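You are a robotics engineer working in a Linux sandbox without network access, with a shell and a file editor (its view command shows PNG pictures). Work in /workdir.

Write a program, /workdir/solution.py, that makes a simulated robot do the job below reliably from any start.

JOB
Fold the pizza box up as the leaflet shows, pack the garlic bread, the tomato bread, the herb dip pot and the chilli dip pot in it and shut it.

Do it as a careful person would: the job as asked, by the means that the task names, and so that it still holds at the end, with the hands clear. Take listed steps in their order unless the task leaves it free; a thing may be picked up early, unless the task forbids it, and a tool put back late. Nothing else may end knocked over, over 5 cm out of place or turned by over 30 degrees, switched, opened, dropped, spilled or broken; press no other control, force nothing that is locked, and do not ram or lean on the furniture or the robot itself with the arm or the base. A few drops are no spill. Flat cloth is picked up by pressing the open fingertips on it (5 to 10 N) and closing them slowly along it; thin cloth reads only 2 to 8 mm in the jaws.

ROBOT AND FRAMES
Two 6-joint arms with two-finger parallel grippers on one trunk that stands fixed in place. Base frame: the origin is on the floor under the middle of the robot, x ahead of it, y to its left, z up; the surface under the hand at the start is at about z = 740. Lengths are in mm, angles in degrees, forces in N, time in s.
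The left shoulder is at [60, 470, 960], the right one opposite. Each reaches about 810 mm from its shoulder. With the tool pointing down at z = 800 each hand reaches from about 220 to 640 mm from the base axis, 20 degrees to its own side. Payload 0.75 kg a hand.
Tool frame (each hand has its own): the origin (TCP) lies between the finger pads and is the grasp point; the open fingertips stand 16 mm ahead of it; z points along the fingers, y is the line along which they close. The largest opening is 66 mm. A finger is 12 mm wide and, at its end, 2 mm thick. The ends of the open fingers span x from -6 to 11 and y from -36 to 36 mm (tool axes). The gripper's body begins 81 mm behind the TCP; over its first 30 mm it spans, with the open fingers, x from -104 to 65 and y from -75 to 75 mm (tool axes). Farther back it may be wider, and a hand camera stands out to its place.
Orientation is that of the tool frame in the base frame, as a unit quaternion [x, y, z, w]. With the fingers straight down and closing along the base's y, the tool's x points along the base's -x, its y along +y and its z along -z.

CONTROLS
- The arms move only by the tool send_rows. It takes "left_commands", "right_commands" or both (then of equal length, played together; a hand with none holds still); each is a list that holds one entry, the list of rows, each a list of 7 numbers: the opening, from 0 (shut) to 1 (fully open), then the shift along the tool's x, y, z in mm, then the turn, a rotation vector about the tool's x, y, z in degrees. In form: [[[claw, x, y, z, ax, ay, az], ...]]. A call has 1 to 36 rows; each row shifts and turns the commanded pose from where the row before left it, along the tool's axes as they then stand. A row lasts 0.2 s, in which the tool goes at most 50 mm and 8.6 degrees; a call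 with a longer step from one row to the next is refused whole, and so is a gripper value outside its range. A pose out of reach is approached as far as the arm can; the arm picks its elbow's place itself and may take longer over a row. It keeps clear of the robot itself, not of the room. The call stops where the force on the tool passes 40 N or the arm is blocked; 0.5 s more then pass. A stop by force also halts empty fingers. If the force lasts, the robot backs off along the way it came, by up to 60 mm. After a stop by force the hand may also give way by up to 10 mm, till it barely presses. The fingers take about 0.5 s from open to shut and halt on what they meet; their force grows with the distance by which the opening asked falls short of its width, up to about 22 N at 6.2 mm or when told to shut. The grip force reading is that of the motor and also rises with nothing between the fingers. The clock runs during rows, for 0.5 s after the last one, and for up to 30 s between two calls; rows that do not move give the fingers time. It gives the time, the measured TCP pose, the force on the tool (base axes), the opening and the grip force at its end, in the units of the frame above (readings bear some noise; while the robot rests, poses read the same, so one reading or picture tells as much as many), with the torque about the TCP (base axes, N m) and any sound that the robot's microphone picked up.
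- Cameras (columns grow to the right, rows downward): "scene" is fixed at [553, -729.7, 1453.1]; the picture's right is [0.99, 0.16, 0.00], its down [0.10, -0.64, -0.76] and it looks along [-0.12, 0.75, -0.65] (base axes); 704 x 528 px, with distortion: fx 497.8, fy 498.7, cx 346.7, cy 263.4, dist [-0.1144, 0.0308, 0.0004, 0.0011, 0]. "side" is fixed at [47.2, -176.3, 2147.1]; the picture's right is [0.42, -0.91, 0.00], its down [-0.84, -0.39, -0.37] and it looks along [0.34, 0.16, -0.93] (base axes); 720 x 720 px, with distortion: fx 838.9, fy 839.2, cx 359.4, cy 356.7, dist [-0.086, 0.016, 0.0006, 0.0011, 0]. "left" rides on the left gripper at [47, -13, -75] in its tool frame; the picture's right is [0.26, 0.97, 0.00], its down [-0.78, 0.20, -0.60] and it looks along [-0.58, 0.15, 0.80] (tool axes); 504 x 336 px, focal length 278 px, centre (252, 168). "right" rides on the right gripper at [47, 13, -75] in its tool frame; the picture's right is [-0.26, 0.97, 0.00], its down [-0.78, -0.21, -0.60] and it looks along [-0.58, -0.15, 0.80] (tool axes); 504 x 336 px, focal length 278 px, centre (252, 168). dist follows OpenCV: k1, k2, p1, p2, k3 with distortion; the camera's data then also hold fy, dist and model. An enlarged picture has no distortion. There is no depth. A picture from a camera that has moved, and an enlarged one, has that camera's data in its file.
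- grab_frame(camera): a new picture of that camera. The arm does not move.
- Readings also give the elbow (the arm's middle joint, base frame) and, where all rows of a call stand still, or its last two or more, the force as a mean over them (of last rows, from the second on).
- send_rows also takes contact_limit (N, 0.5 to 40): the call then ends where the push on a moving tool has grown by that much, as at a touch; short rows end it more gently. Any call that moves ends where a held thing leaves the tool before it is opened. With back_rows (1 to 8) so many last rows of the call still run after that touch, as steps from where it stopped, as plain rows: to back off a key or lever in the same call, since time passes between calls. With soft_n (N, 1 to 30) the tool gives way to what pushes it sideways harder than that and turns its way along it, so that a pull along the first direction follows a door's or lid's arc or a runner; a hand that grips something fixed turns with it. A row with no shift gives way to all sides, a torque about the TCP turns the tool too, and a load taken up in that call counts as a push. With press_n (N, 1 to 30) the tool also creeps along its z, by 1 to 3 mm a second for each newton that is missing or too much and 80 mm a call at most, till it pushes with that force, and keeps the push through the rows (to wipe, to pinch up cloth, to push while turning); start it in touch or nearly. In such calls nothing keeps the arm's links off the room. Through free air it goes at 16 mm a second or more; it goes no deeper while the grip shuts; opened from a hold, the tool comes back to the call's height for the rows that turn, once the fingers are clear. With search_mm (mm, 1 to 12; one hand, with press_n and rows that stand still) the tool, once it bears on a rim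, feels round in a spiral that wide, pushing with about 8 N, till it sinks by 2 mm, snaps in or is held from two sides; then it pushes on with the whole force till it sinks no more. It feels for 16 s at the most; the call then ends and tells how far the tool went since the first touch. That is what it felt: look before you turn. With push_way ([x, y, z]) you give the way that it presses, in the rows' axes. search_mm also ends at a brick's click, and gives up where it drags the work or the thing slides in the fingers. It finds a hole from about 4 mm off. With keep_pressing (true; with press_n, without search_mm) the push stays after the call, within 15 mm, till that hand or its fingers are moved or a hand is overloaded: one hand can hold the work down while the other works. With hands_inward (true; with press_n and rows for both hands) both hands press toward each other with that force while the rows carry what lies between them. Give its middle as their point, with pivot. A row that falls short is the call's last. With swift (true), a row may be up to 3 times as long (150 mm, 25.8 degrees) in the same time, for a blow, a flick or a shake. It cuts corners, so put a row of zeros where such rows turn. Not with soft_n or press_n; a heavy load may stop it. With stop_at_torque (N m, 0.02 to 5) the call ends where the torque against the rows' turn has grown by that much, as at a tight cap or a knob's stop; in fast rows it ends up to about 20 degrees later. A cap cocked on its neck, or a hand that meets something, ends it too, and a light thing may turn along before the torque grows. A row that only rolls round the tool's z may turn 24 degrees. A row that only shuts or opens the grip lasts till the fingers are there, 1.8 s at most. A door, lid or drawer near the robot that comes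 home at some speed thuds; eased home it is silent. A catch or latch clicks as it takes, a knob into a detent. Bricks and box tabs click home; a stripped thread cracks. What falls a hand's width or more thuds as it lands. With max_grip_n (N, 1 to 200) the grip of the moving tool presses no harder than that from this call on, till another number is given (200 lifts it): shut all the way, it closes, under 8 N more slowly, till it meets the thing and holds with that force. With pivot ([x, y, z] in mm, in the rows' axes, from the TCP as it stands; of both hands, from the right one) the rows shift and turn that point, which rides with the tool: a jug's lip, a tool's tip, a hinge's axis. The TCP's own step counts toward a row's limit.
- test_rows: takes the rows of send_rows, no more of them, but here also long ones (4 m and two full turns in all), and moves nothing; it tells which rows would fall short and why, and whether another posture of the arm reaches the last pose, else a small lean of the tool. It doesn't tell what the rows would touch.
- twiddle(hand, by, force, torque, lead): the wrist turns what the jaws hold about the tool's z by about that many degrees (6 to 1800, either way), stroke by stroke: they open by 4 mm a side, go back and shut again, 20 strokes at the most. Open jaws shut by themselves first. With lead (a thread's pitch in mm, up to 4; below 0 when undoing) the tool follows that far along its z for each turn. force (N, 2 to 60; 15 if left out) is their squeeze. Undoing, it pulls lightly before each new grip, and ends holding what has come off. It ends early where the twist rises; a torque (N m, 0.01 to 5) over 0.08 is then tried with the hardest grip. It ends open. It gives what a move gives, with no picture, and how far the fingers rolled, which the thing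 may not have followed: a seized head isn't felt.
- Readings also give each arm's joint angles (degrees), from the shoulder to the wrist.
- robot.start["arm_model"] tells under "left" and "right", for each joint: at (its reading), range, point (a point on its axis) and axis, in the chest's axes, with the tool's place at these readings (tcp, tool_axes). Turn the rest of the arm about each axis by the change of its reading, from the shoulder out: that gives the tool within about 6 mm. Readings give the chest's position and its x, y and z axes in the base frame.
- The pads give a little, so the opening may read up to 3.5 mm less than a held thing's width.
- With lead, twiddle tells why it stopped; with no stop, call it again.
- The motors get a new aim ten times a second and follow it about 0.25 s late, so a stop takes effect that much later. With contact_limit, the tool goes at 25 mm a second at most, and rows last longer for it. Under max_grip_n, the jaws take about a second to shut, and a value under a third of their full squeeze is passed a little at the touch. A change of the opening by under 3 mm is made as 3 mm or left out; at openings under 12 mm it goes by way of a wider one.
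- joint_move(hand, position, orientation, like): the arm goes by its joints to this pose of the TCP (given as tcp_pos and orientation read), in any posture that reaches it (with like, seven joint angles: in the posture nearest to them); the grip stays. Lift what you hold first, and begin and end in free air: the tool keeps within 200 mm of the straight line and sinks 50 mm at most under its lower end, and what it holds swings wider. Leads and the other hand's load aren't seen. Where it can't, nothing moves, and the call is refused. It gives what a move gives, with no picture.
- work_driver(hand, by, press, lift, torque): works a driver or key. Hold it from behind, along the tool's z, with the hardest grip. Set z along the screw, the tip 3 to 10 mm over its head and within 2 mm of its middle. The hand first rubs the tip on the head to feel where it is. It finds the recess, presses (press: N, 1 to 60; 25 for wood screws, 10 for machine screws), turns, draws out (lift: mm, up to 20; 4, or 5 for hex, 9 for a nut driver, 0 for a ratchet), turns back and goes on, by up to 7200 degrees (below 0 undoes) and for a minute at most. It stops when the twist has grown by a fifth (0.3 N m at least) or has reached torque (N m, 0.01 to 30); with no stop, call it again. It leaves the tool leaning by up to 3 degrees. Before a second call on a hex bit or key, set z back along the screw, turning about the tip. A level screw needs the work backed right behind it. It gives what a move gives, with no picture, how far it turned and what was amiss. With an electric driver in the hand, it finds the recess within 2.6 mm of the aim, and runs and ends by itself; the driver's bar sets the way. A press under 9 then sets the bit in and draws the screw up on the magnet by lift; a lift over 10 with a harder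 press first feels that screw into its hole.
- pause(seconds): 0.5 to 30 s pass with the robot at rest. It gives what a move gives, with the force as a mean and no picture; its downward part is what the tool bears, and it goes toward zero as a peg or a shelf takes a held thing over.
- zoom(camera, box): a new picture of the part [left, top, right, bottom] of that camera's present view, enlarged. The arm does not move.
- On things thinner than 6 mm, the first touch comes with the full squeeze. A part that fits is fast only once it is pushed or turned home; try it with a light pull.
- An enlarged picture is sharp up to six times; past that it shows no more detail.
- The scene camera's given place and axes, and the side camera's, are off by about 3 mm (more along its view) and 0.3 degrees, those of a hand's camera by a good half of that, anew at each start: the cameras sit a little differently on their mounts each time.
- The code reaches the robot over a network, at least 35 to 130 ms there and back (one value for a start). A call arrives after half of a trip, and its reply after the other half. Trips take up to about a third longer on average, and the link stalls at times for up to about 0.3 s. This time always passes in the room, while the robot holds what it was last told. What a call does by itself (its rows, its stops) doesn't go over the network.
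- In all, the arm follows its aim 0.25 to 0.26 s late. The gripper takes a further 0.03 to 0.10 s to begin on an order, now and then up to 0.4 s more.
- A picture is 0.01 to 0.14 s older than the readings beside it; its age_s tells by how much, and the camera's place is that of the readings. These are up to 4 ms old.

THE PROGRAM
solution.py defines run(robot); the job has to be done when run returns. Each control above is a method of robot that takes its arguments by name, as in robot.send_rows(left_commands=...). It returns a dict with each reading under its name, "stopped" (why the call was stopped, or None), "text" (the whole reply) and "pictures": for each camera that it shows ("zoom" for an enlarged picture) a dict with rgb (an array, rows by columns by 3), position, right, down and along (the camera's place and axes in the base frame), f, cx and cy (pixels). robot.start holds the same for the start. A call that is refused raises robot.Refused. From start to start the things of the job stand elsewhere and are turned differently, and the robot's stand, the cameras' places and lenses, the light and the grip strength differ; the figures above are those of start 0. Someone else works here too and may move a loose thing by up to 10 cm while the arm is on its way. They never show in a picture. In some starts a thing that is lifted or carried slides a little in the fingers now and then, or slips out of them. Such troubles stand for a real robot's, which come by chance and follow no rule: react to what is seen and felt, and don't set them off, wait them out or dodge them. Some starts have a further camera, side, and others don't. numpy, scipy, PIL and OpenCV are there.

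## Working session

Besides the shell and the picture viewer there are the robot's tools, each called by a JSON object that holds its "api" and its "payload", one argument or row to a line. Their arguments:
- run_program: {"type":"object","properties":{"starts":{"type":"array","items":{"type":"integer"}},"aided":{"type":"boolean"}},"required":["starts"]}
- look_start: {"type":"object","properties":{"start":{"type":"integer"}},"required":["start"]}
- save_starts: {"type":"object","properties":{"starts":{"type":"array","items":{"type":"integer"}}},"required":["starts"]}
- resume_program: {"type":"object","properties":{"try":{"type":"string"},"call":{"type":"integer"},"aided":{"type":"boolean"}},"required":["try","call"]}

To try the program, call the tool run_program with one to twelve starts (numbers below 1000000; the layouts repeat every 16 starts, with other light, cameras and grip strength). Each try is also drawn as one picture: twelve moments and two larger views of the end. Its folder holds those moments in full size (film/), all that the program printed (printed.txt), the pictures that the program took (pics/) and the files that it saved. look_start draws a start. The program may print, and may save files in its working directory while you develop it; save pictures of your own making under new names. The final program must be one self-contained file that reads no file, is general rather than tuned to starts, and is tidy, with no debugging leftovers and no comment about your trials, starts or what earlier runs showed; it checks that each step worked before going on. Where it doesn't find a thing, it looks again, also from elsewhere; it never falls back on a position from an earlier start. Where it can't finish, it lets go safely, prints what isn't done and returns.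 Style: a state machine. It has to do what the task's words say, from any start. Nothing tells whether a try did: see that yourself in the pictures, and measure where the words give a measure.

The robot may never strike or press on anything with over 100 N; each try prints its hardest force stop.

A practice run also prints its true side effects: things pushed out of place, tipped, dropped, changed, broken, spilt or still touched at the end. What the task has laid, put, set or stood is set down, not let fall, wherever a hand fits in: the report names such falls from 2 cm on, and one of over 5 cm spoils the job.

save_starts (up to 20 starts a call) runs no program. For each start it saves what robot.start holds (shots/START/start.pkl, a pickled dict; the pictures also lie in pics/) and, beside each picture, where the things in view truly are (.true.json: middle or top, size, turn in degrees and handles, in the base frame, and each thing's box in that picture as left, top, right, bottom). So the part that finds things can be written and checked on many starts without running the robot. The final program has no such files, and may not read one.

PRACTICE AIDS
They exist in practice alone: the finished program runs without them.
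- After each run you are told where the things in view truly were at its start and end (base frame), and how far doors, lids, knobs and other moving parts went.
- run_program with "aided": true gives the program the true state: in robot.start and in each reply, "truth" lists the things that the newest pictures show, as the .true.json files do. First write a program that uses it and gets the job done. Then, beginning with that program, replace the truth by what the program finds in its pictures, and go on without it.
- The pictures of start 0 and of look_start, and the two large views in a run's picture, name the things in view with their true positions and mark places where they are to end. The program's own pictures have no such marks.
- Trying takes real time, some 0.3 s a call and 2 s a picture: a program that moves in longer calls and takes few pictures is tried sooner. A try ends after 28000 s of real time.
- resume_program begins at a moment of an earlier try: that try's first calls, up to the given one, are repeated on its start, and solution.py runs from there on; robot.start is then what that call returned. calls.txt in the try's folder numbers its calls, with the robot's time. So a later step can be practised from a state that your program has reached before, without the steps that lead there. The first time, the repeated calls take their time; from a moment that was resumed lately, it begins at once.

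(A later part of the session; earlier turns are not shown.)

View /workdir/runs/128_start197/film.png

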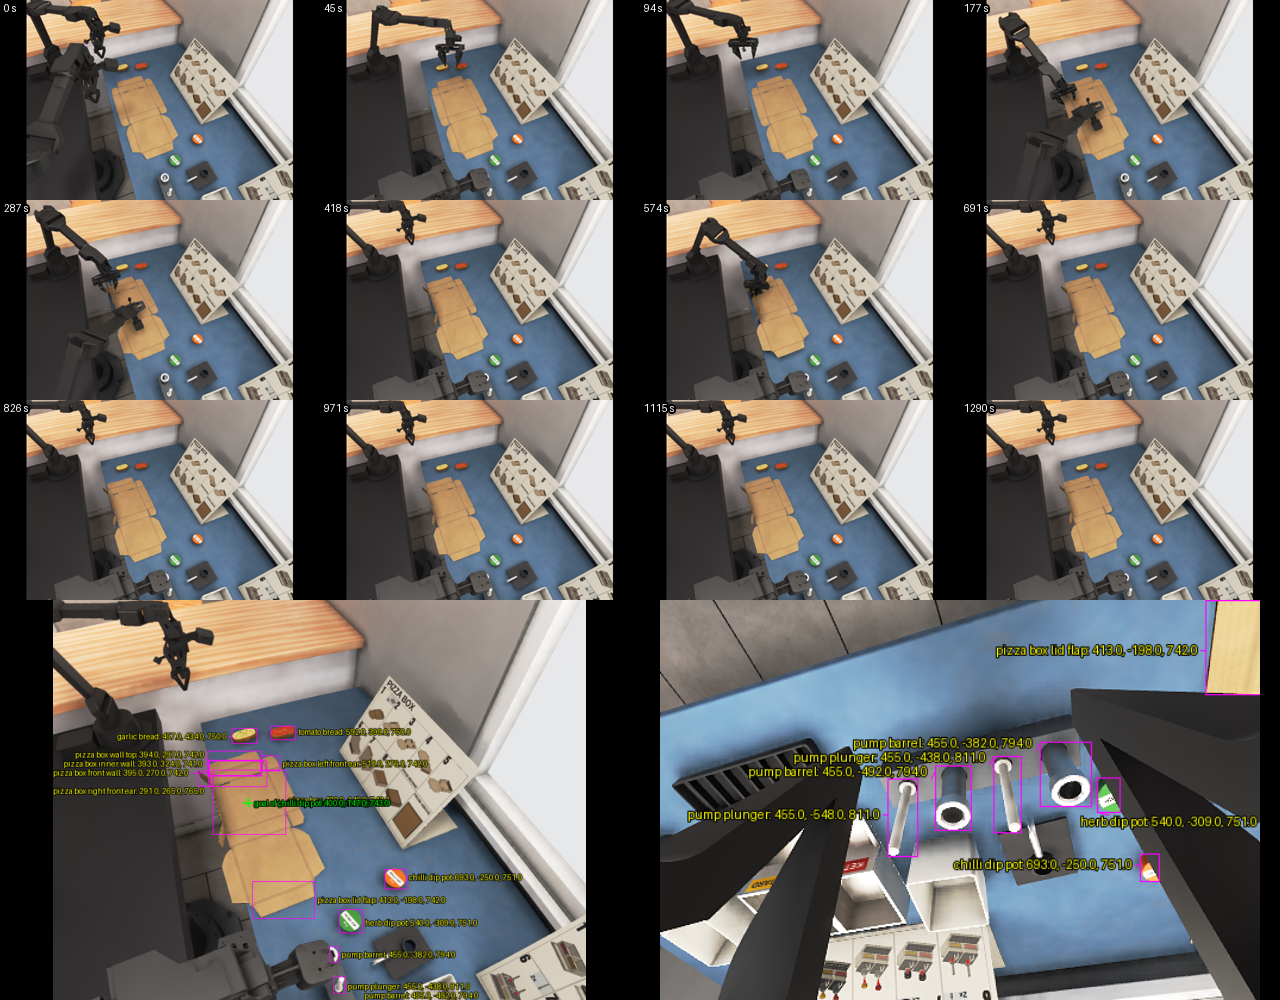

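```bash
cd /workdir && cat dev/looks.py && python3 dev/looks.py 128_start197:83 128_start197:97 128_start197:109 128_start197:121 && cat src/c_box.py
```

```text
import sys; exec(open('/workdir/dev/vis.py').read())
ims=[]
for a in sys.argv[1:]:
    run,n=a.split(':'); d=pickle.load(open(glob.glob(f'/workdir/runs/{run}*/look_{int(n):04d}.pkl')[0],'rb'))
    for v in d['views']:
        im=draw(mkview(v),Box(d['after'])); cv2.putText(im,a,(4,16),0,0.5,(255,255,0),1); ims.append(im)
mosaic(ims,min(3,len(ims)) if len(ims)!=4 else 2)
# ------------------------------------------------------------------- the box

def both_halves(half):
    return half + [(-u, v) for u, v in reversed(half)]


def pair(name, parent, out, outline):
    """A panel on the far side of the box and its twin on the near side."""
    return {f"{side} {name}": (parent.format(side), vec(s * out[0], out[1], 0), [(s * u, v) for u, v in outline])
            for side, s in SIDES.items()}


SIDES = {"near": -1, "far": 1}
CARD = 3.0
# Each panel's parent, its way out from the crease, and its outline, which begins on that crease.
# Base and back wall both have their angle taken from the table, as the base can tip about their crease.
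# In the flat blank, u runs across it to the far side and v along it from the lid to the front wall.
PANELS = {
    "base": ("", Y, both_halves([(91.5, -96.5), (91.5, 96.6)])),
    **pair("wall", "base", X, [(91.5, -92.9), (139.5, -92.9), (139.5, 93.4), (91.5, 93.4)]),
    **pair("front ear", "{} wall", Y, [(95, 93.4), (95, 154.5), (127.5, 154.5), (137.5, 134), (137.5, 93.4)]),
    **pair("back ear", "{} wall", -Y, [(95, -92.9), (95, -147), (127, -147), (137.3, -128), (137.5, -92.9)]),
    "front wall": ("base", Y, both_halves([(92.7, 96.6), (92.7, 144.6)])),
    "wall top": ("front wall", Y, both_halves([(88.5, 144.6), (88.5, 151.5)])),
    "inner wall": ("wall top", Y, both_halves([(88.3, 151.5), (85.3, 198.7), (69, 198.7), (65, 201.7),
                                               (35.5, 201.7), (32, 198.7)])),
    "back wall": ("", -Y, both_halves([(91.4, -96.5), (91.4, -144.5)])),
    "lid": ("back wall", -Y, both_halves([(87.2, -144.5), (87.2, -327.5)])),
    **pair("wing", "lid", X, [(87.2, -150), (94, -151), (100, -154.5), (110, -164.5), (118.7, -177),
                              (127, -193.5), (127, -303.5), (87.2, -320)]),
    "flap": ("lid", -Y, both_halves([(82, -327.5), (70, -365.8)])),
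}
NAMES = list(PANELS)
OUTLINES = [np.array([(u, v, CARD / 2) for u, v in outline]) for _, _, outline in PANELS.values()]
LEAST_ANGLE = vec(*(-48 if name.endswith(" ear") else -20 if name in ("lid", "flap") else 0 for name in NAMES))
MAP_CORNER = vec(-150, -380)


def study_panels():
    """Points along all outlines (panel, place, way along, way out), a map of the flat blank,
    and for each panel the creases that move it."""
    edges, flat = [], np.full((1200, 600), 255, np.uint8)
    moved_by = np.zeros((len(NAMES), len(NAMES)))
    for k, (outline, (parent, _, _)) in enumerate(zip(OUTLINES, PANELS.values())):
        cv2.fillPoly(flat, [np.round((outline[:, :2] - MAP_CORNER) * 2).astype(np.int32)], k)
        sense = np.sign(np.cross(outline, np.roll(outline, -1, 0))[:, 2].sum())
        for a, b in zip(outline, np.roll(outline, -1, 0)):
            length = np.linalg.norm(b - a)
            for t in (np.arange(length // 6) + 0.5) / max(length // 6, 1):
                edges.append((k, a + t * (b - a), unit(b - a), sense * cross(unit(b - a), Z)))
        if parent:
            moved_by[k] = moved_by[NAMES.index(parent)]
        moved_by[k, k] = 1
    return (*map(np.array, zip(*edges)), flat, moved_by)


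EDGE_PANEL, EDGE_PLACE, EDGE_ALONG, EDGE_OUT, FLAT_MAP, MOVED_BY = study_panels()
Edges = namedtuple("Edges", "index P q n outer")


class Box:
    """The box on the table: x and y of its base, its turn, and the angle of each crease."""

    def __init__(self, state):
        self.state = np.array(state, float)
        self.origin, self.yaw = vec(*self.state[:2], TABLE), self.state[2]
        self.B = rz(math.radians(self.yaw))
        self.U, self.V = self.B[:, 0], self.B[:, 1]
        self._frames = None

    @staticmethod
    def flat(x, y, yaw):
        return Box(np.r_[x, y, yaw, np.zeros(len(NAMES))])

    def __getitem__(self, name):
        return self.state[3 + NAMES.index(name)]

    def slope(self, name):
        """The sum of the creases' angles from the table to a panel."""
        return MOVED_BY[NAMES.index(name)] @ self.state[3:]

    def folded(self, angles):
        state = self.state.copy()
        for name, angle in angles.items():
            state[3 + NAMES.index(name)] = angle
        return Box(state)

    def at(self, x, y, yaw):
        return Box(np.r_[x, y, yaw, self.state[3:]])

    def place(self, stations):
        """Takes stations from the box's frame (u, v, height) into the room."""
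        return [s._replace(p=None if s.p is None else self.origin + self.B @ s.p,
                           R=None if s.R is None else self.B @ s.R,
                           push=None if s.push is None else self.B @ s.push) for s in stations]

    def P(self, u, v, z):
        return self.origin + self.B @ vec(u, v, z)

    def frames(self):
        """Each panel's turn and shift from the flat blank into the room."""
        if self._frames is None:
            frames = {"": (self.B, self.origin)}
            for (name, (parent, out, _)), outline, angle in zip(PANELS.items(), OUTLINES, self.state[3:]):
                R, t = frames[parent]
                folded = R @ turn(cross(out, Z), angle)
                frames[name] = folded, t + (R - folded) @ outline[0]
            self._frames = [np.array([frames[name][i] for name in NAMES]) for i in (0, 1)]
        return self._frames

    def polygons(self):
        return [outline @ R.T + t for outline, R, t in zip(OUTLINES, *self.frames())]

    def points(self):
        Rs, ts = self.frames()
        return np.einsum("nij,nj->ni", Rs[EDGE_PANEL], EDGE_PLACE) + ts[EDGE_PANEL]

    def surface(self):
        """The points of the outlines, and some across the lid."""
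        P = self.points()
        lid = P[EDGE_PANEL == NAMES.index("lid")][::4]
        return np.concatenate([P[::2]] + [lid.mean(0) + k * (lid - lid.mean(0)) for k in (0.25, 0.62)])

    def first_hit(self, eye, P):
        """Which panel each ray from the eye through P meets first (-1: none), and how far beyond P."""
        Rs, ts = self.frames()
        start, way = np.einsum("kij,ki->kj", Rs, eye - ts), (P - eye) @ Rs
        t = (CARD / 2 - start[:, 2:]) / (way[..., 2] + 1e-9)
        cell = np.clip((start[:, None, :2] + t[..., None] * way[..., :2] - MAP_CORNER) * 2 + 0.5, 0, [599, 1199])
        cell = cell.astype(int)
        t[(FLAT_MAP[cell[..., 1], cell[..., 0]] != np.arange(len(NAMES))[:, None]) | (t <= 0)] = np.inf
        nearest = t.min(0)
        return np.where(nearest < np.inf, t.argmin(0), -1), (nearest - 1) * np.linalg.norm(P - eye, axis=1)

    def edges(self, view):
        """The edge points that a view should show: outer ones with no card behind them, and inner ones."""
        (Rs, ts), P = self.frames(), self.points()
        q = view.project(P)
        index = np.flatnonzero(np.all((q > 3) & (q < view.size - 3), 1) & (view.depth(P) > 30))
        P, R = P[index], Rs[EDGE_PANEL[index]]
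        along, out = (np.einsum("nij,nj->ni", R, way[index]) for way in (EDGE_ALONG, EDGE_OUT))
        across = np.cross(P - view.p, along)
        sideways = np.linalg.norm(across, axis=1)
        across *= (np.sign((across * out).sum(1)) / (sideways + 1e-9))[:, None]
        behind, beyond = self.first_hit(view.p, P + across * (2 + view.depth(P) / view.f[0] * 1.5)[:, None])
        normal = Rs[behind][:, :, 2]
        slanted = np.abs((normal * R[:, :, 2]).sum(1)) < 0.8
        apart = np.abs(((P - ts[behind]) * normal).sum(1) - CARD / 2) > 4
        seen = (self.first_hit(view.p, P + 0.5 * out)[1] > -4) & (sideways > 0.25 * view.depth(P))
        seen &= (behind < 0) | (apart & (beyond > 0)) | (slanted & (beyond > -6))
        outer = behind < 0
        P = P + across * (outer * CARD / 2 * np.abs((across * R[:, :, 2]).sum(1)))[:, None]
        return Edges(index[seen], P[seen], *view.normals(P[seen], along[seen], across[seen]), outer[seen])

    def gradients(self, index, P, g):
        """How g . P changes with each number of the state, for points of the outlines."""
        Rs, ts = self.frames()
        creases = np.array([R @ outline[0] + t for outline, R, t in zip(OUTLINES, Rs, ts)])
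        ways = np.array([R @ cross(PANELS[name][1], Z) for name, R in zip(NAMES, Rs)])
        swing = (np.cross(P, g) @ ways.T - g @ np.cross(ways, creases).T) * MOVED_BY[EDGE_PANEL[index]]
        return np.c_[g[:, :2], np.radians(np.cross(P - self.origin, g)[:, 2]), np.radians(swing)]


# ------------------------------------------------- finding the box in pictures

Sighting = namedtuple("Sighting", "box spread share count")


def find_edges(view, edges, reach):
    """How far from where it is expected each edge lies in the picture, and which are found."""
    offset, found = steepest(*falls(view.warm, view.hidden, edges.q, edges.n, reach), 22)
    found &= np.nan_to_num(sample(view.card, edges.q + (offset[:, None] + 2.5) * edges.n), nan=1) < 0.5
    s, fall = falls(view.light, view.hidden, edges.q, edges.n, min(reach, 4))
    inner_offset, inner_found = steepest(s, np.abs(fall), 0.08)
    return np.where(edges.outer, offset, inner_offset), np.where(edges.outer, found, inner_found & (reach < 7))


def cover_score(views, box):
    """How much card, and how little table, the box would cover."""
    polygons = box.polygons()
    return sum(4 * view.evidence[view.mask(polygons, 0.5) > 0].sum() for view in views)


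def edge_score(views, box, name):
    """How well the pictures show the edges that tell a panel's angle. The lid's print would pass for inner ones."""
    score, off_crease = 0, np.abs((EDGE_PLACE - OUTLINES[NAMES.index(name)][0]) @ PANELS[name][1]) > 1
    for view in views:
        edges = box.edges(view)
        counted = off_crease[edges.index] & (edges.outer | (name != "lid"))
        fall = np.abs(falls(view.light, view.hidden, edges.q, edges.n, 1.5)[1]).max(1)
        width = np.minimum(view.f[0] / view.depth(edges.P), 1.5) * (sample(view.hidden, edges.q, 0, 1) == 0)
        score += 25 * ((np.clip((fall - 0.04) / 0.1, 0, 1) - 0.4) * width)[counted].sum()
    return score


def climb(score, x, steps, first, last):
    """Pattern search for the highest score, with steps that shrink from `first` to `last` times."""
    best, size = score(x), first
    while size >= last:
        tried = [x + sign * size * step for step in steps for sign in (1, -1)]
        scores = [score(y) for y in tried]
        if max(scores) > best + 1e-6:
            best, x = max(scores), tried[np.argmax(scores)]
        else:
            size /= 2
    return x


def slide_to_fit(views, box, leeway):
    """Shifts and turns the box, by about `leeway` mm, to where it covers the most card."""
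    def score(x):
        away = (x - box.state[:3]) * [1, 1, 3] / leeway
        return cover_score(views, box.at(*x)) - 40 * away @ away

    turns = [np.r_[box.U[:2] * v * 0.006, 0.35] for v in (0, -120, -250)]
    return box.at(*climb(score, box.state[:3], [X, Y, *turns], max(leeway / 2, 3), 1.5))


def swing_to_fit(views, box, name, expected, spread):
    """Sets one crease to the angle that suits the pictures best."""
    tried = np.arange(LEAST_ANGLE[NAMES.index(name)], expected + 2.5 * spread + 1, 3.0)
    boxes = [box.folded({name: angle}) for angle in tried]
    scores = [cover_score(views, b) + edge_score(views, b, name) for b in boxes]
    return boxes[np.argmax(scores - 25 * np.minimum(((tried - expected) / spread)**2, 6))]


def fit_edges(views, box, prior, spread):
    """Fits the whole state, and a small shift of each camera, to the edges in the pictures."""
    size = len(prior)
    x = np.r_[box.state, np.zeros(3 * len(views))]
    mean = np.r_[prior, x[size:]]
    firmness = 1 / np.concatenate([spread] + [view.doubt for view in views])**2
    for reach in (7, 5, 4, 3, 2.5):
        box, rows, misses, trust, expected, good = Box(x[:size]), [], [], [], 0, 0
        for k, view in enumerate(views):
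            mine = slice(size + 3 * k, size + 3 * k + 3)
            view = view.placed(view.p + x[mine], view.R)
            edges = box.edges(view)
            offset, found = find_edges(view, edges, reach)
            g = np.column_stack([((view.project(edges.P + e) - edges.q) * edges.n).sum(1) for e in (X, Y, Z)])
            J = np.zeros((len(g), len(x)))
            J[:, :size], J[:, mine] = box.gradients(edges.index, edges.P, g), -g
            pixels = np.linalg.norm(g, axis=1)
            rows.append(J[found])
            misses.append(offset[found])
            trust.append(1 / (0.6 + (np.where(edges.outer, 1.0, 3.0) * pixels)**2)[found])
            clear = edges.outer & (sum(sample(view.hidden, edges.q + s * edges.n, 0, 1) for s in (-3, 3)) == 0)
            behind = edges.q + 4 * edges.n
            clear &= found | (sample(view.table, behind) > 0.5) | (sample(view.card, behind) > 0.9)
            expected += clear.sum()
            good += (clear & found & (np.abs(offset) < 1.5 + 0.5 * pixels)).sum()
        J, miss, trust, step = np.concatenate(rows), np.concatenate(misses), np.concatenate(trust), 0 * x
        for _ in range(5):
            w = trust / (1 + (2.5 * (miss - J @ step) / reach)**2)**2
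            information = J.T @ (J * w[:, None]) + np.diag(firmness)
            step = np.linalg.solve(information, J.T @ (w * miss) + firmness * (mean - x))
        x = x + step
    x[3:size] = np.maximum(x[3:size], LEAST_ANGLE)
    return Sighting(Box(x[:size]), np.sqrt(np.diag(np.linalg.inv(information)))[:size], good / max(expected, 1), good)


def track(views, box, leeway, changed):
    """Finds the box near where it was. `changed` gives creases with their likely angle and its spread."""
    spread = np.r_[leeway, leeway, leeway / 3, np.where(box.state[3:] == 0, 0.01, 3.0)]
    for name, (_, doubt) in changed.items():
        spread[3 + NAMES.index(name)] = doubt
    guess = box = box.folded({name: angle for name, (angle, _) in changed.items()})
    if leeway > 3:
        box = slide_to_fit(views, box, leeway)
    for _ in range(min(len(changed), 2)):
        box = box.at(*fit_edges(views, box, np.r_[guess.state[:3], box.state[3:]], spread).box.state[:3])
        for name, (angle, doubt) in changed.items():
            box = swing_to_fit(views, box, name, angle, doubt)
    if changed:
        box = slide_to_fit(views, box, 3)
    seen = fit_edges(views, box, np.r_[guess.state[:3], box.state[3:]], spread)
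    return seen._replace(box=Box(np.where(spread < 0.1, guess.state, seen.box.state)))


def search_near(views, box):
    """Tries the box as it is folded at all places and turns not too far from where it was."""
    tried = [box.state[:3] + (x, y, yaw) for x in range(-120, 121, 20) for y in range(-120, 121, 20)
             for yaw in range(-30, 31, 10)]
    return box.at(*max(tried, key=lambda x: cover_score(views, box.at(*x))))


def search_blank(views):
    """Tries the flat blank's shape all over the table."""
    corner, shape, mm = vec(-100, -750), (280, 400), 4.0
    evidence = sum(view.from_above(view.card - view.table, corner, shape, mm, TABLE) for view in views)
    best = (-np.inf, None)
    for yaw in range(-180, 180, 3):
        inner = np.zeros((201, 201), np.uint8)
        for polygon in Box.flat(0, 0, yaw).polygons():
            cv2.fillPoly(inner, [np.round(polygon[:, 1::-1] / mm + 100).astype(np.int32)], 1)
        rim = cv2.dilate(inner, np.ones((13, 13))) - inner
        border = inner - cv2.erode(inner, np.ones((13, 13)))
        kernel = inner / inner.sum() + border / border.sum() - 1.5 * rim / rim.sum()
        score = cv2.filter2D(evidence, -1, kernel.astype(np.float32), borderType=cv2.BORDER_CONSTANT)
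        at = np.unravel_index(np.argmax(score), shape)
        if score[at] > best[0]:
            best = (score[at], Box.flat(*(corner + mm * np.array(at)), yaw))
    return best[1]
```

```bash
cd /workdir && cat src/f_work.py
```

```text
# ------------------------------------------------- planning, looking and holding

# A move that one arm may make in several postures. `options` lists (cost, posture), `way(posture, box)`
# gives its stations in the room, and the balls from index `shun` on have to keep clear of the box.
Move = namedtuple("Move", "arm options way shun but", defaults=(FINGERS, None))
Choice = namedtuple("Choice", "score room posture balls")
Hold = namedtuple("Hold", "hand spot gap force options")
NO_CHOICE = Choice(-np.inf, -1, None, None)
TOUCHING = len(RADII) - 1
# The share of the way by which dragged card stays behind the fingers.
SLIP = 0.12


def across(out, leans=(0, 8, 16, 24, 32)):
    """Postures that close along `out`, with the wrist leaning to either side."""
    return [(0.6 * abs(lean), turn(out, lean) @ axes(s * cross(out, Z)))
            for s in (1, -1) for lean in sorted({*leans, *(-x for x in leans)})]


def on_box(arm, options, way, shun=FINGERS):
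    """A move whose stations are given in the box's frame."""
    return Move(arm, options, lambda posture, box: box.place(way(posture)), shun)


def corner_lift(R):
    """How much higher than its lowest corner the middle of a leaning fingertip is."""
    return 5.5 * abs(R[2, 0]) * Z


HOLDS = {
    "lid's end": Hold("right", vec(0, -300, 3), 50, 20, [(0.3 * lean + 6 * (s > 0), axes(s * Y, -lean * Y))
                                                         for s in (1, -1) for lean in (10, 20, 30)]),
    "front": Hold("left", vec(0, 170, 3), 50, 20, [(0, axes(s * Y, 15 * Y)) for s in (1, -1)]),
    "floor from behind": Hold("right", vec(0, -55, 2), 12, 18, [(0.3 * t, turn(Y, -t) @ axes(-Y, -lean * Y))
                                                                for lean in (25, 32, 39) for t in (0, 10, 20)]),
    "floor from the front": Hold("left", vec(0, -60, 3.5), 0, 20, [(c, turn(X, -38) @ R) for c, R in across(Y, (0, 8))]),
    "floor between the things": Hold("left", vec(0, -25, 3.5), 0, 24, [(0, turn(X, -20) @ R) for _, R in across(Y, (0, 8))]),
    "lid": Hold("left", vec(0, -155, 0), 10, 18, [(0.3 * abs(lean - 40), axes(-Y, lean * Y)) for lean in (35, 40, 45)]),
}


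def as_held(box, hold):
    return box.folded({"back wall": 0, "lid": 0}) if hold == "lid" else box


class Worker:
    """What the robot knows of box and room, and the moves that all steps of the job share."""

    def __init__(self, robot):
        self.rig = Rig(robot)
        self.left, self.right = self.rig.arms
        self.scene = View(robot.start["pictures"]["scene"])
        self.room = Room()
        self.box = None
        self.unsure = {}
        self.tries = Counter()
        self.holding = None
        self.locked = self.just_found = False

    def other(self, arm):
        return self.right if arm is self.left else self.left

    def go(self, arm, *way, **options):
        arm.move(*self.box.place(way), **options)

    # Planning

    def other_balls(self, arm):
        other = self.other(arm)
        return other.balls(other.aim, other.gap)

    def clearance(self, arm, q, gap, obstacles, shun=0, but=None, berth=0):
        """The least distance of an arm from table, room, box and other arm."""
        balls, (surface, others) = arm.balls(q, gap), obstacles
        least = min(self.room.clearance(balls, RADII, but), (balls[:, 2] - RADII - TABLE)[FINGERS:].min())
        if surface is not None:
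            least = min(least, (cdist(balls[shun:], surface).min(1) - RADII[shun:]).min() - berth)
        if others is not None:
            least = min(least, (cdist(balls, others) - RADII - RADII[:, None]).min())
        return least

    def choose(self, move, box, others, least=0):
        """The posture that leaves the most room, in the joints and around the arm, for its cost."""
        best, obstacles = NO_CHOICE, (box and box.surface(), others)
        for cost, posture in sorted(move.options, key=lambda option: option[0]):
            q, room = None, 22
            for station in move.way(posture, box):
                if room <= max(best.score + cost, least):
                    break
                q = move.arm.solve(station.p, station.R, q, rounds=2)
                if q is None:
                    room = least
                    break
                lead = q if station.push is None else q + give_way(move.arm.shoulder, q, station.push)
                room = min(room, np.degrees(min((lead - LOW).min(), (HIGH - lead).min(), min(q[4], lead[4]) - 0.09, 0.8 * (q[2] - 0.4))))
                gap = OPEN if station.gap is None else station.gap
                room = min(room, self.clearance(move.arm, q, gap, obstacles, move.shun, move.but, station.berth) + 3,
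                           move.arm.off_the_trunk(lead, gap))
            if room > max(best.score + cost, least):
                best = Choice(room - cost, room, posture, move.arm.balls(q, gap))
        return best

    def posture_for(self, move):
        """The posture for a move that is due now. If need be, it uses up a little of the margins."""
        for least in (0, -3):
            choice = self.choose(move, self.box, self.other_balls(move.arm), least)
            if choice is not NO_CHOICE:
                DEBUG(*(["   posture", move.arm.name, round(choice.room), round(choice.room - choice.score)] if choice.room < 12 else []))
                return choice.posture
        raise Trouble(f"the {move.arm.name} arm has no room for its move")

    def swing(self, arm, goal, lowest=85):
        """Goes up, across and down to a station in the room, high enough to clear everything."""
        if not arm.push.any() and arm.is_astray():
            DEBUG("   astray", arm.name, arm.pose()[0] - arm.aimed()[0])
            arm.resync()
        obstacles, best = (self.box and self.box.surface(), self.other_balls(arm)), (np.inf, None, None)
        gap = arm.gap if goal.gap is None else goal.gap
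        widths = [gap] if goal.gap is not None else [0, arm.width()]
        for via, height in product(range(3), range(lowest, 300, 45)):
            ends = [self.above(arm, *arm.aimed(), height, arm.aim), self.above(arm, goal.p, goal.R, height, None)]
            if ends[0] is None or ends[1] is None:
                continue
            detours = [], [self.home_joints(arm)], [q - vec(0, 0.35, 0, 0, 0, 0) for _, q in ends]
            stops = [ends[0][1], *detours[via], ends[1][1]]
            way = stops[:1] + [q for a, b in zip(stops, stops[1:]) for q, _, _ in arm.sweep(a, b, gap, 1.3)]
            rooms = vec(*(min(arm.pose_at(q)[0][2] - TABLE - 25, *(self.clearance(arm, q, w, obstacles) for w in widths))
                          for q in way))
            steps = np.arange(len(way))
            lack = (np.minimum(np.minimum(rooms[0] + 3 * steps, rooms[-1] + 3 * steps[::-1]), 14) - rooms).max()
            if lack < best[0]:
                best = (lack, ends[0][0], stops)
            if lack < 1:
                break
        lack, top, stops = best
        DEBUG(*(["   swing", arm.name, "lacks", lack] if lack > 4 else []))
        if lack > 17:
            raise Trouble(f"the {arm.name} arm has no free way to {np.round(goal.p)}")
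        path = arm.line([At(top, push=NO_PUSH)])
        for a, b in zip([path[-1][0], *stops[1:]], stops[1:]):
            path += arm.sweep(a, b, gap)
        arm.trim = np.zeros(6)
        self.rig.play({arm: path + arm.line([At(goal.p)], start=path[-1])})

    @staticmethod
    def above(arm, p, R, height, like):
        """A place that the arm can reach at that height, over p if it can, and its joints there."""
        p = vec(p[0], p[1], max(p[2], TABLE + height))
        for back in range(0, 61, 12):
            place = p + back * unit((arm.shoulder - p) * [1, 1, 0])
            q = arm.solve(place, R, like)
            if q is not None and (q[2] > 0.35 or like is not None):
                return place, q
        return None

    @staticmethod
    def home_joints(arm):
        return arm.solve(vec(310, 440 * arm.side, TABLE + 260), axes(X))

    def is_parked(self, arm):
        return np.abs(arm.aim - self.home_joints(arm)).max() < 0.05

    def park(self, arm):
        if not self.is_parked(arm):
            self.swing(arm, At(*arm.pose_at(self.home_joints(arm)), OPEN), 130)

    def arrange(self, moves, inset, hold=None):
        """Moves the box, if need be, to where the moves can be made, `inset` from the table's edge or more."""
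        def rate(box):
            choices = [self.choose(self.hold_move(hold), box, None)] if hold else []
            for move in moves:
                if not any(choice is NO_CHOICE for choice in choices):
                    beside = hold and move.arm.name != HOLDS[hold].hand
                    choices.append(self.choose(move, as_held(box, hold), choices[0].balls if beside else None))
            spare = np.clip(self.room.clearance(box.surface()), 0, 40)
            return (min(spare / 2, *(min(c.room, c.score / 2 + 2) for c in choices)),
                    math.sqrt(spare) + sum(math.sqrt(14 * np.clip(c.room, 0, 14)) - 0.3 * (c.room - c.score) for c in choices))

        nearest = self.room.edge + inset
        for attempt in range(3):
            here = self.box
            room, score = rate(here) if here.origin[0] > nearest - 6 and abs(here.yaw) < 7 else (-1, -np.inf)
            if room > (5 if attempt == 0 else 2):
                return
            places = [here.at(x, y, 0) for x in max(nearest + 4, 375) + vec(0, 12, 25, 45) for y in range(50, 250, 15)]
            rated = [(rate(box)[1] - 0.02 * np.linalg.norm(box.origin - here.origin), box)
                     for box in places if self.can_slide(box)]
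            gain, goal = max(rated + [(score + 3, here)], key=lambda pair: pair[0])
            if gain == -np.inf:
                raise NoRoom("there is no place for the box that suits the next move")
            if goal is here:
                return
            self.slide_box(goal)

    def can_slide(self, goal):
        """Whether the box, on its way there, keeps clear of what else is on the table."""
        rooms = [self.room.clearance(Box(self.box.state + t * (goal.state - self.box.state)).surface())
                 for t in (0, 0.33, 0.67, 1)]
        return min(rooms[1:3]) > min(rooms[0] - 2, 5) and rooms[3] > 8

    def slide_box(self, goal):
        """Takes the locked box along by its front wall. Before that it is dragged, by both hands if it has to turn."""
        DEBUG("slide", self.box.state[:3], "to", goal.state[:3])
        spots = {self.left: vec(0, 93, 27) if self.locked else vec(0, 30, CARD)}
        if not self.locked and abs(self.box.yaw - goal.yaw) > 4:
            spots[self.right] = vec(0, -250, CARD)
        self.release()
        self.park(self.right)
        ways, beyond = {}, Box(goal.state + (0 if self.locked else SLIP) * (goal.state - self.box.state))
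        for arm, spot in spots.items():
            def way(R, box):
                return [b.place([At(spot + corner_lift(R), R, 30 if self.locked else 50)])[0] for b in (box, beyond)]

            R = self.hover(Move(arm, across(Y) if self.locked else across(X) + across(Y), way))
            ways[arm] = start, end = way(R, self.box)
            if self.locked:
                arm.move(start)
                self.pinch(arm, "the front wall", 5)
            else:
                arm.move(At(start.p + 6 * Z), start._replace(step=3), At(push=-10 * Z))
        rows = 6 + int(max(np.linalg.norm(end.p - start.p) for start, end in ways.values()) / 7)
        self.rig.play({arm: arm.line([At(end.p, end.R, push=arm.push + (2 if self.locked else 5) * unit(end.p - start.p),
                                         rows=rows), At(rows=2)]) for arm, (start, end) in ways.items()})
        self.box = goal
        if self.locked:
            # A pinch works the inner wall up a little, and a push takes it down again.
            self.left.move(At(push=-15 * Z, rows=3), At(rows=2))
        for arm, (start, _) in ways.items():
            arm.leave(start.gap)
        self.park(self.right)
        self.inspect(self.left, 25)

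    # Looking

    def look(self, arm, leeway=4):
        """Brings the box up to date from a picture of a hand's camera."""
        seen = track([arm.view()], self.box, leeway, self.unsure)
        DEBUG_LOOK(self, arm, seen, leeway)
        if seen.count / max(seen.share, 0.01) < 15 and leeway < 10:
            return
        trusted, self.just_found = self.just_found and leeway < 10, False
        if seen.share >= 0.6:
            self.box, self.unsure = seen.box, {}
        elif not trusted:
            raise Trouble("the box does not look as expected")

    def face(self, arm, target, heading, distance=290):
        """Brings a hand's camera to look down at a place in the room, along a level heading if it can."""
        def way(posture, box):
            spin, lean, farther = posture
            R = axes(turn(Z, spin) @ heading, lean * unit((arm.shoulder - target) * [1, 1, 0]))
            sight = R @ unit(vec(-0.5, 0.1 * arm.side, 0.85))
            return [At(target - (distance + farther) * sight + R @ vec(-44, 13 * arm.side, 89), R, OPEN)]

        move = Move(arm, [(abs(spin) / 5 + lean / 3 + farther / 10, (spin, lean, farther)) for lean in (0, 15, 30)
                          for spin in (0, 25, -25, 50, -50, 90, -90) for farther in (0, 60, 120)], way, 0)
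        self.swing(arm, way(self.posture_for(move), self.box)[0])

    def inspect(self, arm, leeway=10, target=None):
        """Looks at the box from its own end of the table."""
        target = target or ((0, 80, 10) if arm is self.left else (0, -240, 10))
        self.face(arm, self.box.P(*target), -arm.side * self.box.V, 290 if arm is self.left else 320)
        self.look(arm, leeway)

    def scene_view(self):
        view = View(self.rig.call("grab_frame", camera="scene")["pictures"]["scene"])
        view.doubt = vec(3, 3, 3)
        return view.placed(self.scene.p, self.scene.R)

    def find_box_again(self):
        """Looks for the box with both hands and the scene camera, doubting the creases last worked on."""
        self.park(self.left)
        self.park(self.right)
        views = [self.scene_view()]
        for arm, v in ((self.left, 40), (self.right, -150)):
            self.face(arm, self.box.P(0, v, 0), -arm.side * self.box.V, 400)
            views.append(arm.view())
            self.park(arm)
        doubted = {name: (angle, max(spread, 15)) for name, (angle, spread) in self.unsure.items()}
        seen = track(views, self.box, 25, doubted)
        if seen.share < 0.8:
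            doubted = {**{name: (self.box[name], 15) for name in NAMES if self.box[name]}, **doubted}
            seen = max(seen, track(views, search_near(views, seen.box), 20, doubted), key=lambda s: s.count)
        DEBUG_LOOK(self, None, seen, 25, views)
        self.box, self.unsure, self.just_found = seen.box, {}, seen.share > 0.8

    # Holding and getting ready

    def pinch(self, arm, what, least=0.8, **options):
        arm.grip(0, max_grip_n=200, **options)
        DEBUG("   pinch", what, arm.width())
        if arm.width() < least:
            raise Trouble(f"the {arm.name} hand has missed {what}")

    def hold_move(self, name):
        hold = HOLDS[name]
        return on_box(getattr(self.rig, hold.hand), hold.options, lambda R: [
            At(hold.spot + corner_lift(R) + up * Z, R, hold.gap) for up in (70, 0)])

    def hold(self, name):
        """Has one hand press a part of the box on the table."""
        self.release()
        move = self.hold_move(name)
        over, down = move.way(self.posture_for(move), self.box)
        self.swing(move.arm, over)
        self.holding = name
        move.arm.move(At(down.p + 5 * Z), down._replace(step=3), At(push=-HOLDS[name].force * Z))
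        if name == "lid":
            self.box, self.unsure["base"] = as_held(self.box, name), (6, 8)

    def release(self):
        if self.holding:
            name, self.holding = self.holding, None
            if name == "lid":
                self.box = self.box.folded({"base": 0})
                self.unsure.pop("base", None)
                self.unsure.update({"back wall": (15, 12), "lid": (-2, 6)})
            getattr(self.rig, HOLDS[name].hand).leave(up=75)

    def hover(self, move, up=60):
        """Chooses a posture, goes over the move's first station and looks. Returns the posture."""
        posture = self.posture_for(move)
        first = move.way(posture, self.box)[0]
        self.swing(move.arm, first._replace(p=first.p + up * Z, gap=OPEN))
        self.look(move.arm, 10 if self.unsure else 4)
        first = move.way(posture, self.box)[0]
        move.arm.move(At(first.p + up * Z, first.R, first.gap))
        return posture

    def prepare(self, move, hold=None, inset=95, also=(), up=60):
        """Gets box and other hand ready for a move, and hovers over its first station."""
        self.arrange([move, *also], inset, hold)
        held = hold and hold == self.holding and self.other(move.arm).push.any()
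        if not held or self.choose(move, self.box, self.other_balls(move.arm)).room < 8:
            self.release()
            self.park(move.arm if hold else self.other(move.arm))
            if hold:
                self.hold(hold)
        return self.hover(move, up)

    def back_off(self):
        """After trouble: lets go of the box and draws both hands clear."""
        for arm in self.rig.arms:
            p, R = arm.aimed()
            if not self.is_parked(arm):
                arm.move(At(gap=min(arm.width() + 16, OPEN), push=NO_PUSH, rows=3), max_grip_n=200)
                clear = self.above(arm, p - 45 * R[:, 2], R, 0, arm.aim)
                if clear:
                    arm.move(At(clear[0]), step=10)
        self.release()
```

View /tmp/a.png

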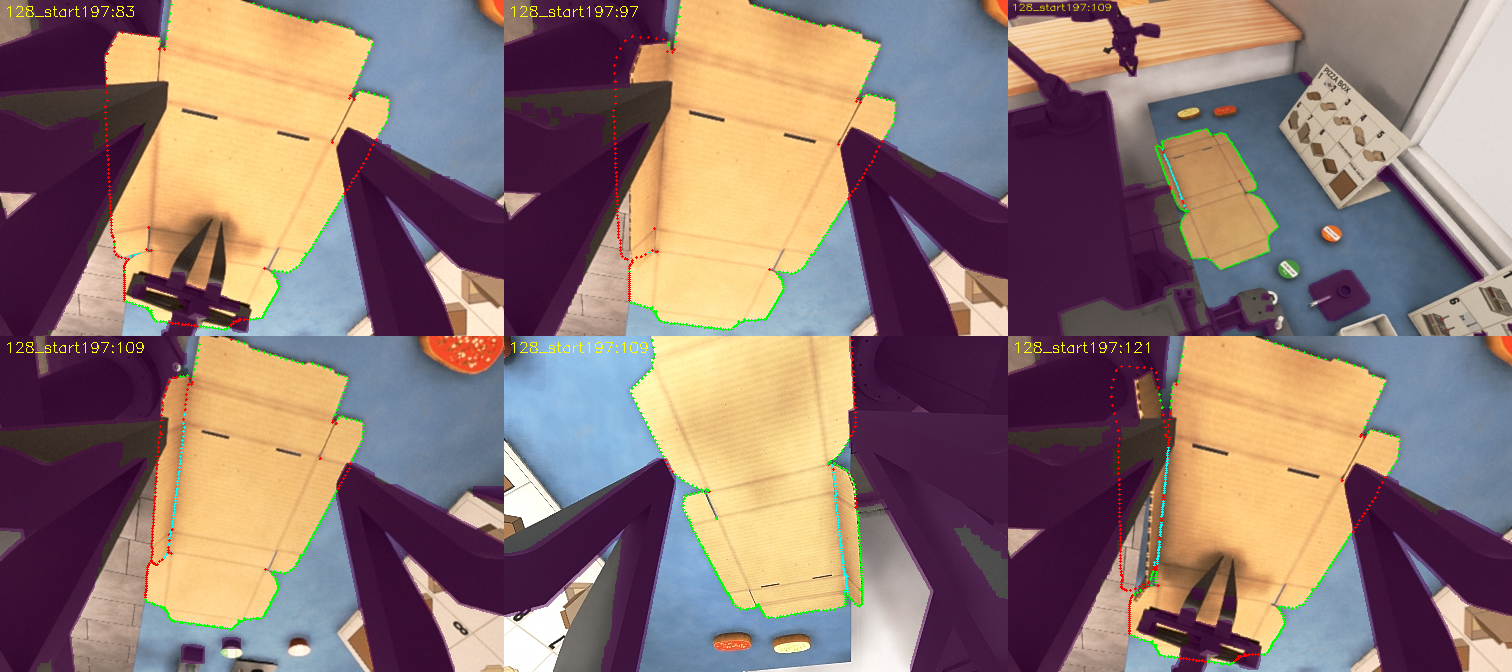

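```bash
cd /workdir && cat src/m_job.py
```

```text
# ------------------------------------------------------------------- the job

# The hand's turn about the vertical, its pitch and roll, and the camera's distance from the blank.
CALIBRATION_VIEWS = [(-135, 30, 0, 330), (-95, 15, 25, 290), (-60, 25, -15, 340), (-10, 0, 0, 280),
                     (0, 25, 20, 330), (50, 15, -25, 280), (95, 25, 10, 340), (135, 35, -10, 300)]
WALLS = ("near wall", "far wall")
EARS = ("near front ear", "far front ear", "near back ear", "far back ear")
# The states in their order, each with what it achieves and how often it may be entered.
STATES = {"survey": ("finding the blank", 4), "find_things": ("finding the breads and pots", 3),
          "raise_walls": ("raising the side walls", 32), "fold_ears": ("folding the ears in", 10),
          "raise_front": ("raising the front wall", 16), "lock_front": ("locking the inner wall", 9),
          "raise_lid": ("raising back wall and lid", 12), "fold_wings": ("folding wings and flap", 36),
          "lift_lid_off": ("lifting the lid off the table", 6), "pack": ("packing", 14),
          "swing_lid": ("bringing the lid over", 6), "shut": ("shutting the lid", 12), "check": ("the last check", 4)}


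class Job(Folder):
    """The states. Each makes one move, sees how it went and returns the next state."""

    def __init__(self, robot):
        super().__init__(robot)
        self.views = []
        self.packed = {}
        self.carrying = None

    def calibration_shots(self, arm):
        shots, obstacles = [], (None, self.other_balls(arm))
        for spin, pitch, roll, distance in CALIBRATION_VIEWS:
            R = turn(Z, (spin - 42) * arm.side) @ axes(X) @ turn(Y, pitch) @ turn(X, roll * arm.side)
            sight = R @ unit(vec(-0.45, 0.15 * arm.side, 0.8))
            p = self.box.P(0, 70 if arm is self.left else -170, 0) - distance * sight + R @ vec(-47, 0, 91)
            p = vec(min(p[0], 520), p[1], max(p[2], TABLE + 110))
            for _ in range(20):
                q = arm.solve(p, R)
                if q is not None and q[2] > 0.6 and self.clearance(arm, q, OPEN, obstacles) > 15:
                    self.swing(arm, At(p, R, OPEN))
                    shots.append(arm.shot())
                    break
                p = p + 20 * unit(vec(330, 200 * arm.side, TABLE + 220) - p)
        self.park(arm)
        return shots

    def survey(self):
        """Finds the blank, and learns from pictures of it where the hands truly are."""
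        for arm in self.rig.arms:
            arm.resync()
        self.rig.play({arm: arm.sweep(arm.aim, self.home_joints(arm), OPEN) for arm in self.rig.arms})
        views = [self.scene_view()]
        for arm in self.rig.arms:
            self.face(arm, vec(430, 60 + 60 * arm.side, TABLE), -arm.side * Y, 420)
            views.append(arm.view())
            views[-1].doubt = vec(20, 20, 10)
            self.park(arm)
        self.box = search_blank(views)
        seen = track(views[:1], self.box, 15, {})
        if seen.count > 100:
            self.box = seen.box
        DEBUG_SURVEY(self, seen)
        self.views = []
        for arm in self.rig.arms:
            shots = self.calibration_shots(arm)
            if arm.calibrate(shots, self.box) < 5:
                raise Trouble(f"the pictures of the {arm.name} hand do not agree on the blank")
            self.views += [arm.in_room(*shot) for shot in shots]
        x = fit_camera(views[0], self.box, self.box.origin, (10, 6, 4, 3), (6, 0.5))[0]
        self.scene = self.scene.moved(x, self.box.origin)
        self.views.append(views[0].moved(x, self.box.origin))
        before = self.box
        self.inspect(self.left, 15)
        if np.abs(self.box.points() - before.points()).max() > 5:
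            raise Trouble("the blank has been moved")
        return "find_things"

    def find_things(self):
        """Looks over both ends of the table for the breads, the pots and what stands in the way."""
        for arm, y in ((self.left, 420), (self.right, -270)):
            for x, spin in ((400, 70), (520, 0), (560, -50)):
                self.face(arm, vec(x, y, TABLE), turn(Z, spin * arm.side) @ X, 380)
                self.views.append(arm.view())
            self.park(arm)
        found = search_things(self.views, self.box)
        self.room.things = {thing.name: thing for thing in found if thing.score > 0.5}
        for view in self.views:
            self.room.carve(view, self.box)
        self.room.build()
        DEBUG_ROOM(self, found)
        if len(self.room.things) < len(THINGS):
            raise Trouble("not all breads and pots are to be seen")
        self.views = []
        return "raise_walls"

    def raise_walls(self):
        """Leaflet, step 2. The walls give way as the ears are folded, and are then set upright again."""
        eared = self.box[EARS[-1]] > 45
        name = next((name for name in WALLS if self.box[name] < 86 - (2 if eared else 6) * self.tries[name, eared]), None)
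        if name is None:
            return "raise_front" if eared else "fold_ears"
        if self.box[name] < 15:
            self.pry(self.left, name, "floor from behind")
        elif self.box[name] < 42:
            self.bend(self.left, name, 15 if self.box[name] < 30 else 30, 2, 55)
        elif eared:
            self.tries[name, eared] += 1
            self.bend(self.left, name, 12, 4, 88)
        else:
            self.press_over(self.left, name, 152, "floor from behind")
            self.unsure.update({ear: (-14, 10) for ear in EARS if PANELS[ear][0] == name})
            self.tries[name, eared] += 1
        self.inspect(self.left, 25)
        return "raise_walls"

    def fold_ears(self):
        """Leaflet, step 3."""
        name = next((name for name in EARS if self.box[name] < 62), None)
        if name is None:
            return "raise_walls"
        try:
            self.arrange([self.ear_move(self.left, name)[0]], 72, "lid's end")
            arm, hold = self.left, "lid's end"
        except NoRoom:
            arm, hold = self.right, "front"
        self.turn_ear(arm, name, hold)
        self.inspect(arm, 10, (0, -20, 10))
        return "fold_ears"

    def raise_front(self):
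        """Leaflet, step 4."""
        if self.box["front wall"] > 32:
            return "lock_front"
        if self.box.slope("inner wall") < 11:
            self.pry(self.left, "inner wall", "floor from behind")
            self.unsure.update({"inner wall": (7, 7), "wall top": (9, 6)})
        else:
            self.lift_front()
        self.inspect(self.left)
        return "raise_front"

    def is_locked(self):
        """Only its tabs keep the front wall upright with the inner wall turned down."""
        return self.box["front wall"] > 75 and (self.rig.clicks > 0 or self.box.slope("inner wall") > 245)

    def lock_front(self):
        """Leaflet, step 5."""
        if not self.is_locked():
            if min(self.box["near wall"], self.box["far wall"]) < 80:
                return "raise_walls"
            self.roll_front()
            self.press_tabs_home()
            self.inspect(self.left)
            return "lock_front"
        self.locked = True
        self.press_down(vec(0, 90, 51), X, 30, 28, 8)
        self.box = self.box.folded({"front wall": 89, "wall top": 88, "inner wall": 92})
        return "raise_lid"

    def raise_lid(self):
        """Leaflet, step 6."""
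        if self.box["flap"] < 15:
            self.pry(self.right, "flap", "lid" if self.box.slope("lid") > 4 else "floor from the front")
            if self.holding == "lid":
                self.release()
            self.inspect(self.right)
            return "raise_lid"
        self.lift_lid()
        self.inspect(self.right, 15)
        return "fold_wings"

    def fold_wings(self):
        """Leaflet, step 7."""
        name = next((name for name, least in LID_EDGES.items() if self.box[name] < least), None)
        if name is None:
            return "lift_lid_off"
        if self.box[name] < 15:
            self.pry(self.right, name, "lid")
        elif name == "flap":
            self.bend(self.right, name, 36, 8, 73, "lid", 22)
        elif self.box[name] < 45:
            self.bend(self.right, name, 30, 0, 58, "lid", 22)
        else:
            self.press_over(self.right, name, 160 if self.box[name] < 75 else 168, "lid")
        self.inspect(self.right)
        return "fold_wings"

    def lift_lid_off(self):
        """Leaves the lid standing off the table, ready to be shut."""
        self.release()
        self.park(self.left)
        self.inspect(self.right, 15)
        if self.box.slope("lid") > 10:
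            return "pack"
        self.prop_lid("floor between the things" if self.packed else "floor from the front")
        return "lift_lid_off"

    def packing_move(self, arm, name):
        """Taking a thing from where it was last seen and setting it in its place."""
        thing, (size, slot) = self.room.things[name], THINGS[name]
        # In the box, fingers that lean farther would bear on the front wall or bend an ear back.
        most = 34 if thing.is_bread else 26

        def way(posture, box):
            yaw, cant, lean, s = posture
            now, put_lean = self.room.things[name], np.clip(lean, -most, most)
            along = turn(Z, yaw + (now.yaw if now.is_bread else 0)) @ X
            pick, put = (At(p + 5 * Z + corner_lift(R) + 8 * R[:, 2] * [1, 1, 0], R, gap) for p, R, gap in (
                (now.p + (self.floor_under(now, box) + 20 * abs(sin(cant))) * Z, turn(along, cant) @ axes(along, lean * along), OPEN),
                (box.P(*slot, CARD + 0.5 + 0.4 * size[0] * abs(sin(lean - put_lean))), box.B @ axes(s * Y, put_lean * s * Y), 60)))
            watch = pick._replace(p=pick.p + 40 * Z - 40 * pick.R[:, 2] - 35 * along)
            berth = -8 if self.floor_under(now, box) else 4 if now.is_bread else 14
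            return [put._replace(berth=-8), put._replace(p=put.p + 70 * Z), pick._replace(berth=berth), watch._replace(berth=berth)]

        grips = product((0, 180), (0, 5, -5, 10, -10)) if thing.is_bread else product(range(0, 360, 30), [0])
        return Move(arm, [(0.5 * abs(lean) + 1.4 * abs(cant), (yaw, cant, lean, s)) for yaw, cant in grips
                          for lean in (0, 10, -10, 18, -18, 26, -26, 34, -34, 42, -42) for s in (1, -1)], way, 0, name)

    @staticmethod
    def floor_under(thing, box):
        return CARD if np.abs((thing.p - box.origin) @ box.B).max() < 90 else 0

    def find_thing(self, arm, name, reach, least=0.45):
        """Looks for a thing near where it was. Returns how far from there it is seen: infinite if it is not."""
        others = [thing for thing in {**self.room.things, **self.packed}.values() if thing.name != name]
        before = self.room.things[name]
        seen = search_thing([arm.view()], self.box, name, before.p, reach, others)
        DEBUG_THING(self, seen)
        if seen.score < least:
            return np.inf
        self.room.things[name] = seen._replace(yaw=before.yaw + (seen.yaw - before.yaw + 90) % 180 - 90)
        return np.linalg.norm(seen.p - before.p)

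    def close_in(self, arm, name, way):
        """Brings the fingers right over a thing, looking till two looks agree. Tells whether they did."""
        self.swing(arm, way()[3])
        if self.find_thing(arm, name, 30) > 20:
            return False
        for _ in range(3):
            pick = way()[2]
            arm.move(pick._replace(p=pick.p + 27 * Z))
            arm.settle()
            shift = self.find_thing(arm, name, 24, 0.25)
            if not 4 < shift < 15:
                return shift <= 4
        return False

    def pack(self):
        """Sets the next thing in the box."""
        name = next((name for name in THINGS if name not in self.packed), None)
        if name is None:
            return "swing_lid"
        thing = self.room.things[name]
        arm = self.left if thing.is_bread else self.right
        self.release()
        self.park(self.other(arm))
        self.face(arm, thing.p, unit((thing.p - arm.shoulder) * [1, 1, 0]), 300)
        if self.find_thing(arm, name, 130) == np.inf:
            raise Trouble(f"the {name} is not where it was")
        move = self.packing_move(arm, name)
        self.arrange([move], 95)
        self.park(self.other(arm))
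        posture = self.posture_for(move)
        if not self.close_in(arm, name, lambda: move.way(posture, self.box)):
            return "pack"
        pick = move.way(posture, self.box)[2]
        arm.move(pick._replace(p=pick.p + 20 * Z), pick, step=6)
        arm.grip(0, 3, max_grip_n=4 if thing.is_bread else 12)
        width = arm.width()
        DEBUG_W(arm, True)
        if not 34 < width < 58:
            raise Trouble(f"the fingers have missed the {name}")
        # The hand may have nudged the box on its way down.
        with suppress(Trouble):
            self.inspect(self.other(arm), 25)
        self.park(self.other(arm))
        put, over_put, _, _ = move.way(posture, self.box)
        self.carrying = arm, self.room.things.pop(name), pick
        arm.move(At(pick.p + 30 * Z), step=10, max_grip_n=5.5 if thing.is_bread else 14)
        self.swing(arm, over_put._replace(gap=None), 75)
        arm.move(At(put.p + 15 * Z), step=12)
        arm.settle()
        arm.move(At(put.p), step=4)
        self.carrying = None
        self.room.things[name] = Thing(name, *self.box.P(*THINGS[name][1], 0)[:2], self.box.yaw + 90, 1)
        DEBUG_W(arm, True)
        arm.grip(width + 10, 3)
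        arm.move(At(over_put.p), max_grip_n=200)
        self.face(arm, self.box.P(*THINGS[name][1], 20), -arm.side * self.box.V, 260)
        self.look(arm, 10)
        if self.find_thing(arm, name, 30) < 20 and self.leaves_room_for_flap(self.room.things[name]):
            self.packed[name] = self.room.things.pop(name)
        return "pack"

    def leaves_room_for_flap(self, thing):
        return ((thing.ring(0) - self.box.origin) @ self.box.V).max() < 83

    def put_back(self):
        """Sets a thing that is still in the fingers down where it was taken from."""
        (arm, thing, pick), self.carrying = self.carrying, None
        if arm.width() < 30:
            self.room.things[thing.name] = thing._replace(x=arm.pose()[0][0], y=arm.pose()[0][1])
            return
        with suppress(Trouble):
            self.swing(arm, pick._replace(p=pick.p + 30 * Z, gap=None), 75)
            arm.move(At(pick.p), step=5)
        self.room.things[thing.name] = thing

    def swing_lid(self):
        """Leaflet, step 8, till the lid stands ajar."""
        if self.box.slope("lid") >= 135:
            self.back_up_lid()
        elif min(self.box["near wing"], self.box["far wing"]) < (86 if self.tries["lid"] else 75):
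            return "fold_wings"
        else:
            self.tries["lid"] += 1
            self.bring_lid_over()
        return "shut"

    def is_shut(self):
        """The lid springs open unless wings and flap are inside."""
        return self.box.slope("lid") > 171

    def shut(self):
        """The rest of step 8."""
        if self.is_parked(self.right):
            return "check" if self.is_shut() else "swing_lid"
        self.press_lid_shut()
        self.park(self.right)
        self.inspect(self.left, 20)
        return "shut"

    def check(self):
        """Sees from the other side that the lid stays shut with the hands clear."""
        self.park(self.left)
        self.rig.wait(5)
        self.unsure.update({"back wall": (self.box["back wall"], 5), "lid": (self.box["lid"], 12)})
        self.inspect(self.right, 15, (0, 0, 40))
        self.park(self.right)
        return "done" if self.is_shut() else "swing_lid"

    def recover(self):
        """Lets go, draws the hands clear and sees how the box now stands."""
        if self.carrying:
            self.put_back()
        self.back_off()
        if self.room.edge is not None:
            self.find_box_again()

    def give_up(self, state):
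        for step in (self.back_off, lambda: self.park(self.left), lambda: self.park(self.right)):
            with suppress(Trouble, self.rig.robot.Refused):
                step()
        names = list(STATES)
        print("Not done:", ", ".join(STATES[name][0] for name in names[names.index(state):]))


def run(robot):
    job, state, entered = Job(robot), "survey", Counter()
    state = DEBUG_START(job)
    while state != "done":
        entered[state] += 1
        if entered[state] > STATES[state][1]:
            return job.give_up(state)
        DEBUG_STATE(job, state)
        try:
            state = getattr(job, state)()
        except (Trouble, robot.Refused, ValueError) as trouble:
            print(f"While {STATES[state][0]}: {trouble}")
            DEBUG_TROUBLE(job)
            try:
                job.recover()
            except (Trouble, robot.Refused, ValueError) as trouble:
                print(f"While drawing back: {trouble}")
    print("The box is folded, packed and shut.")
```

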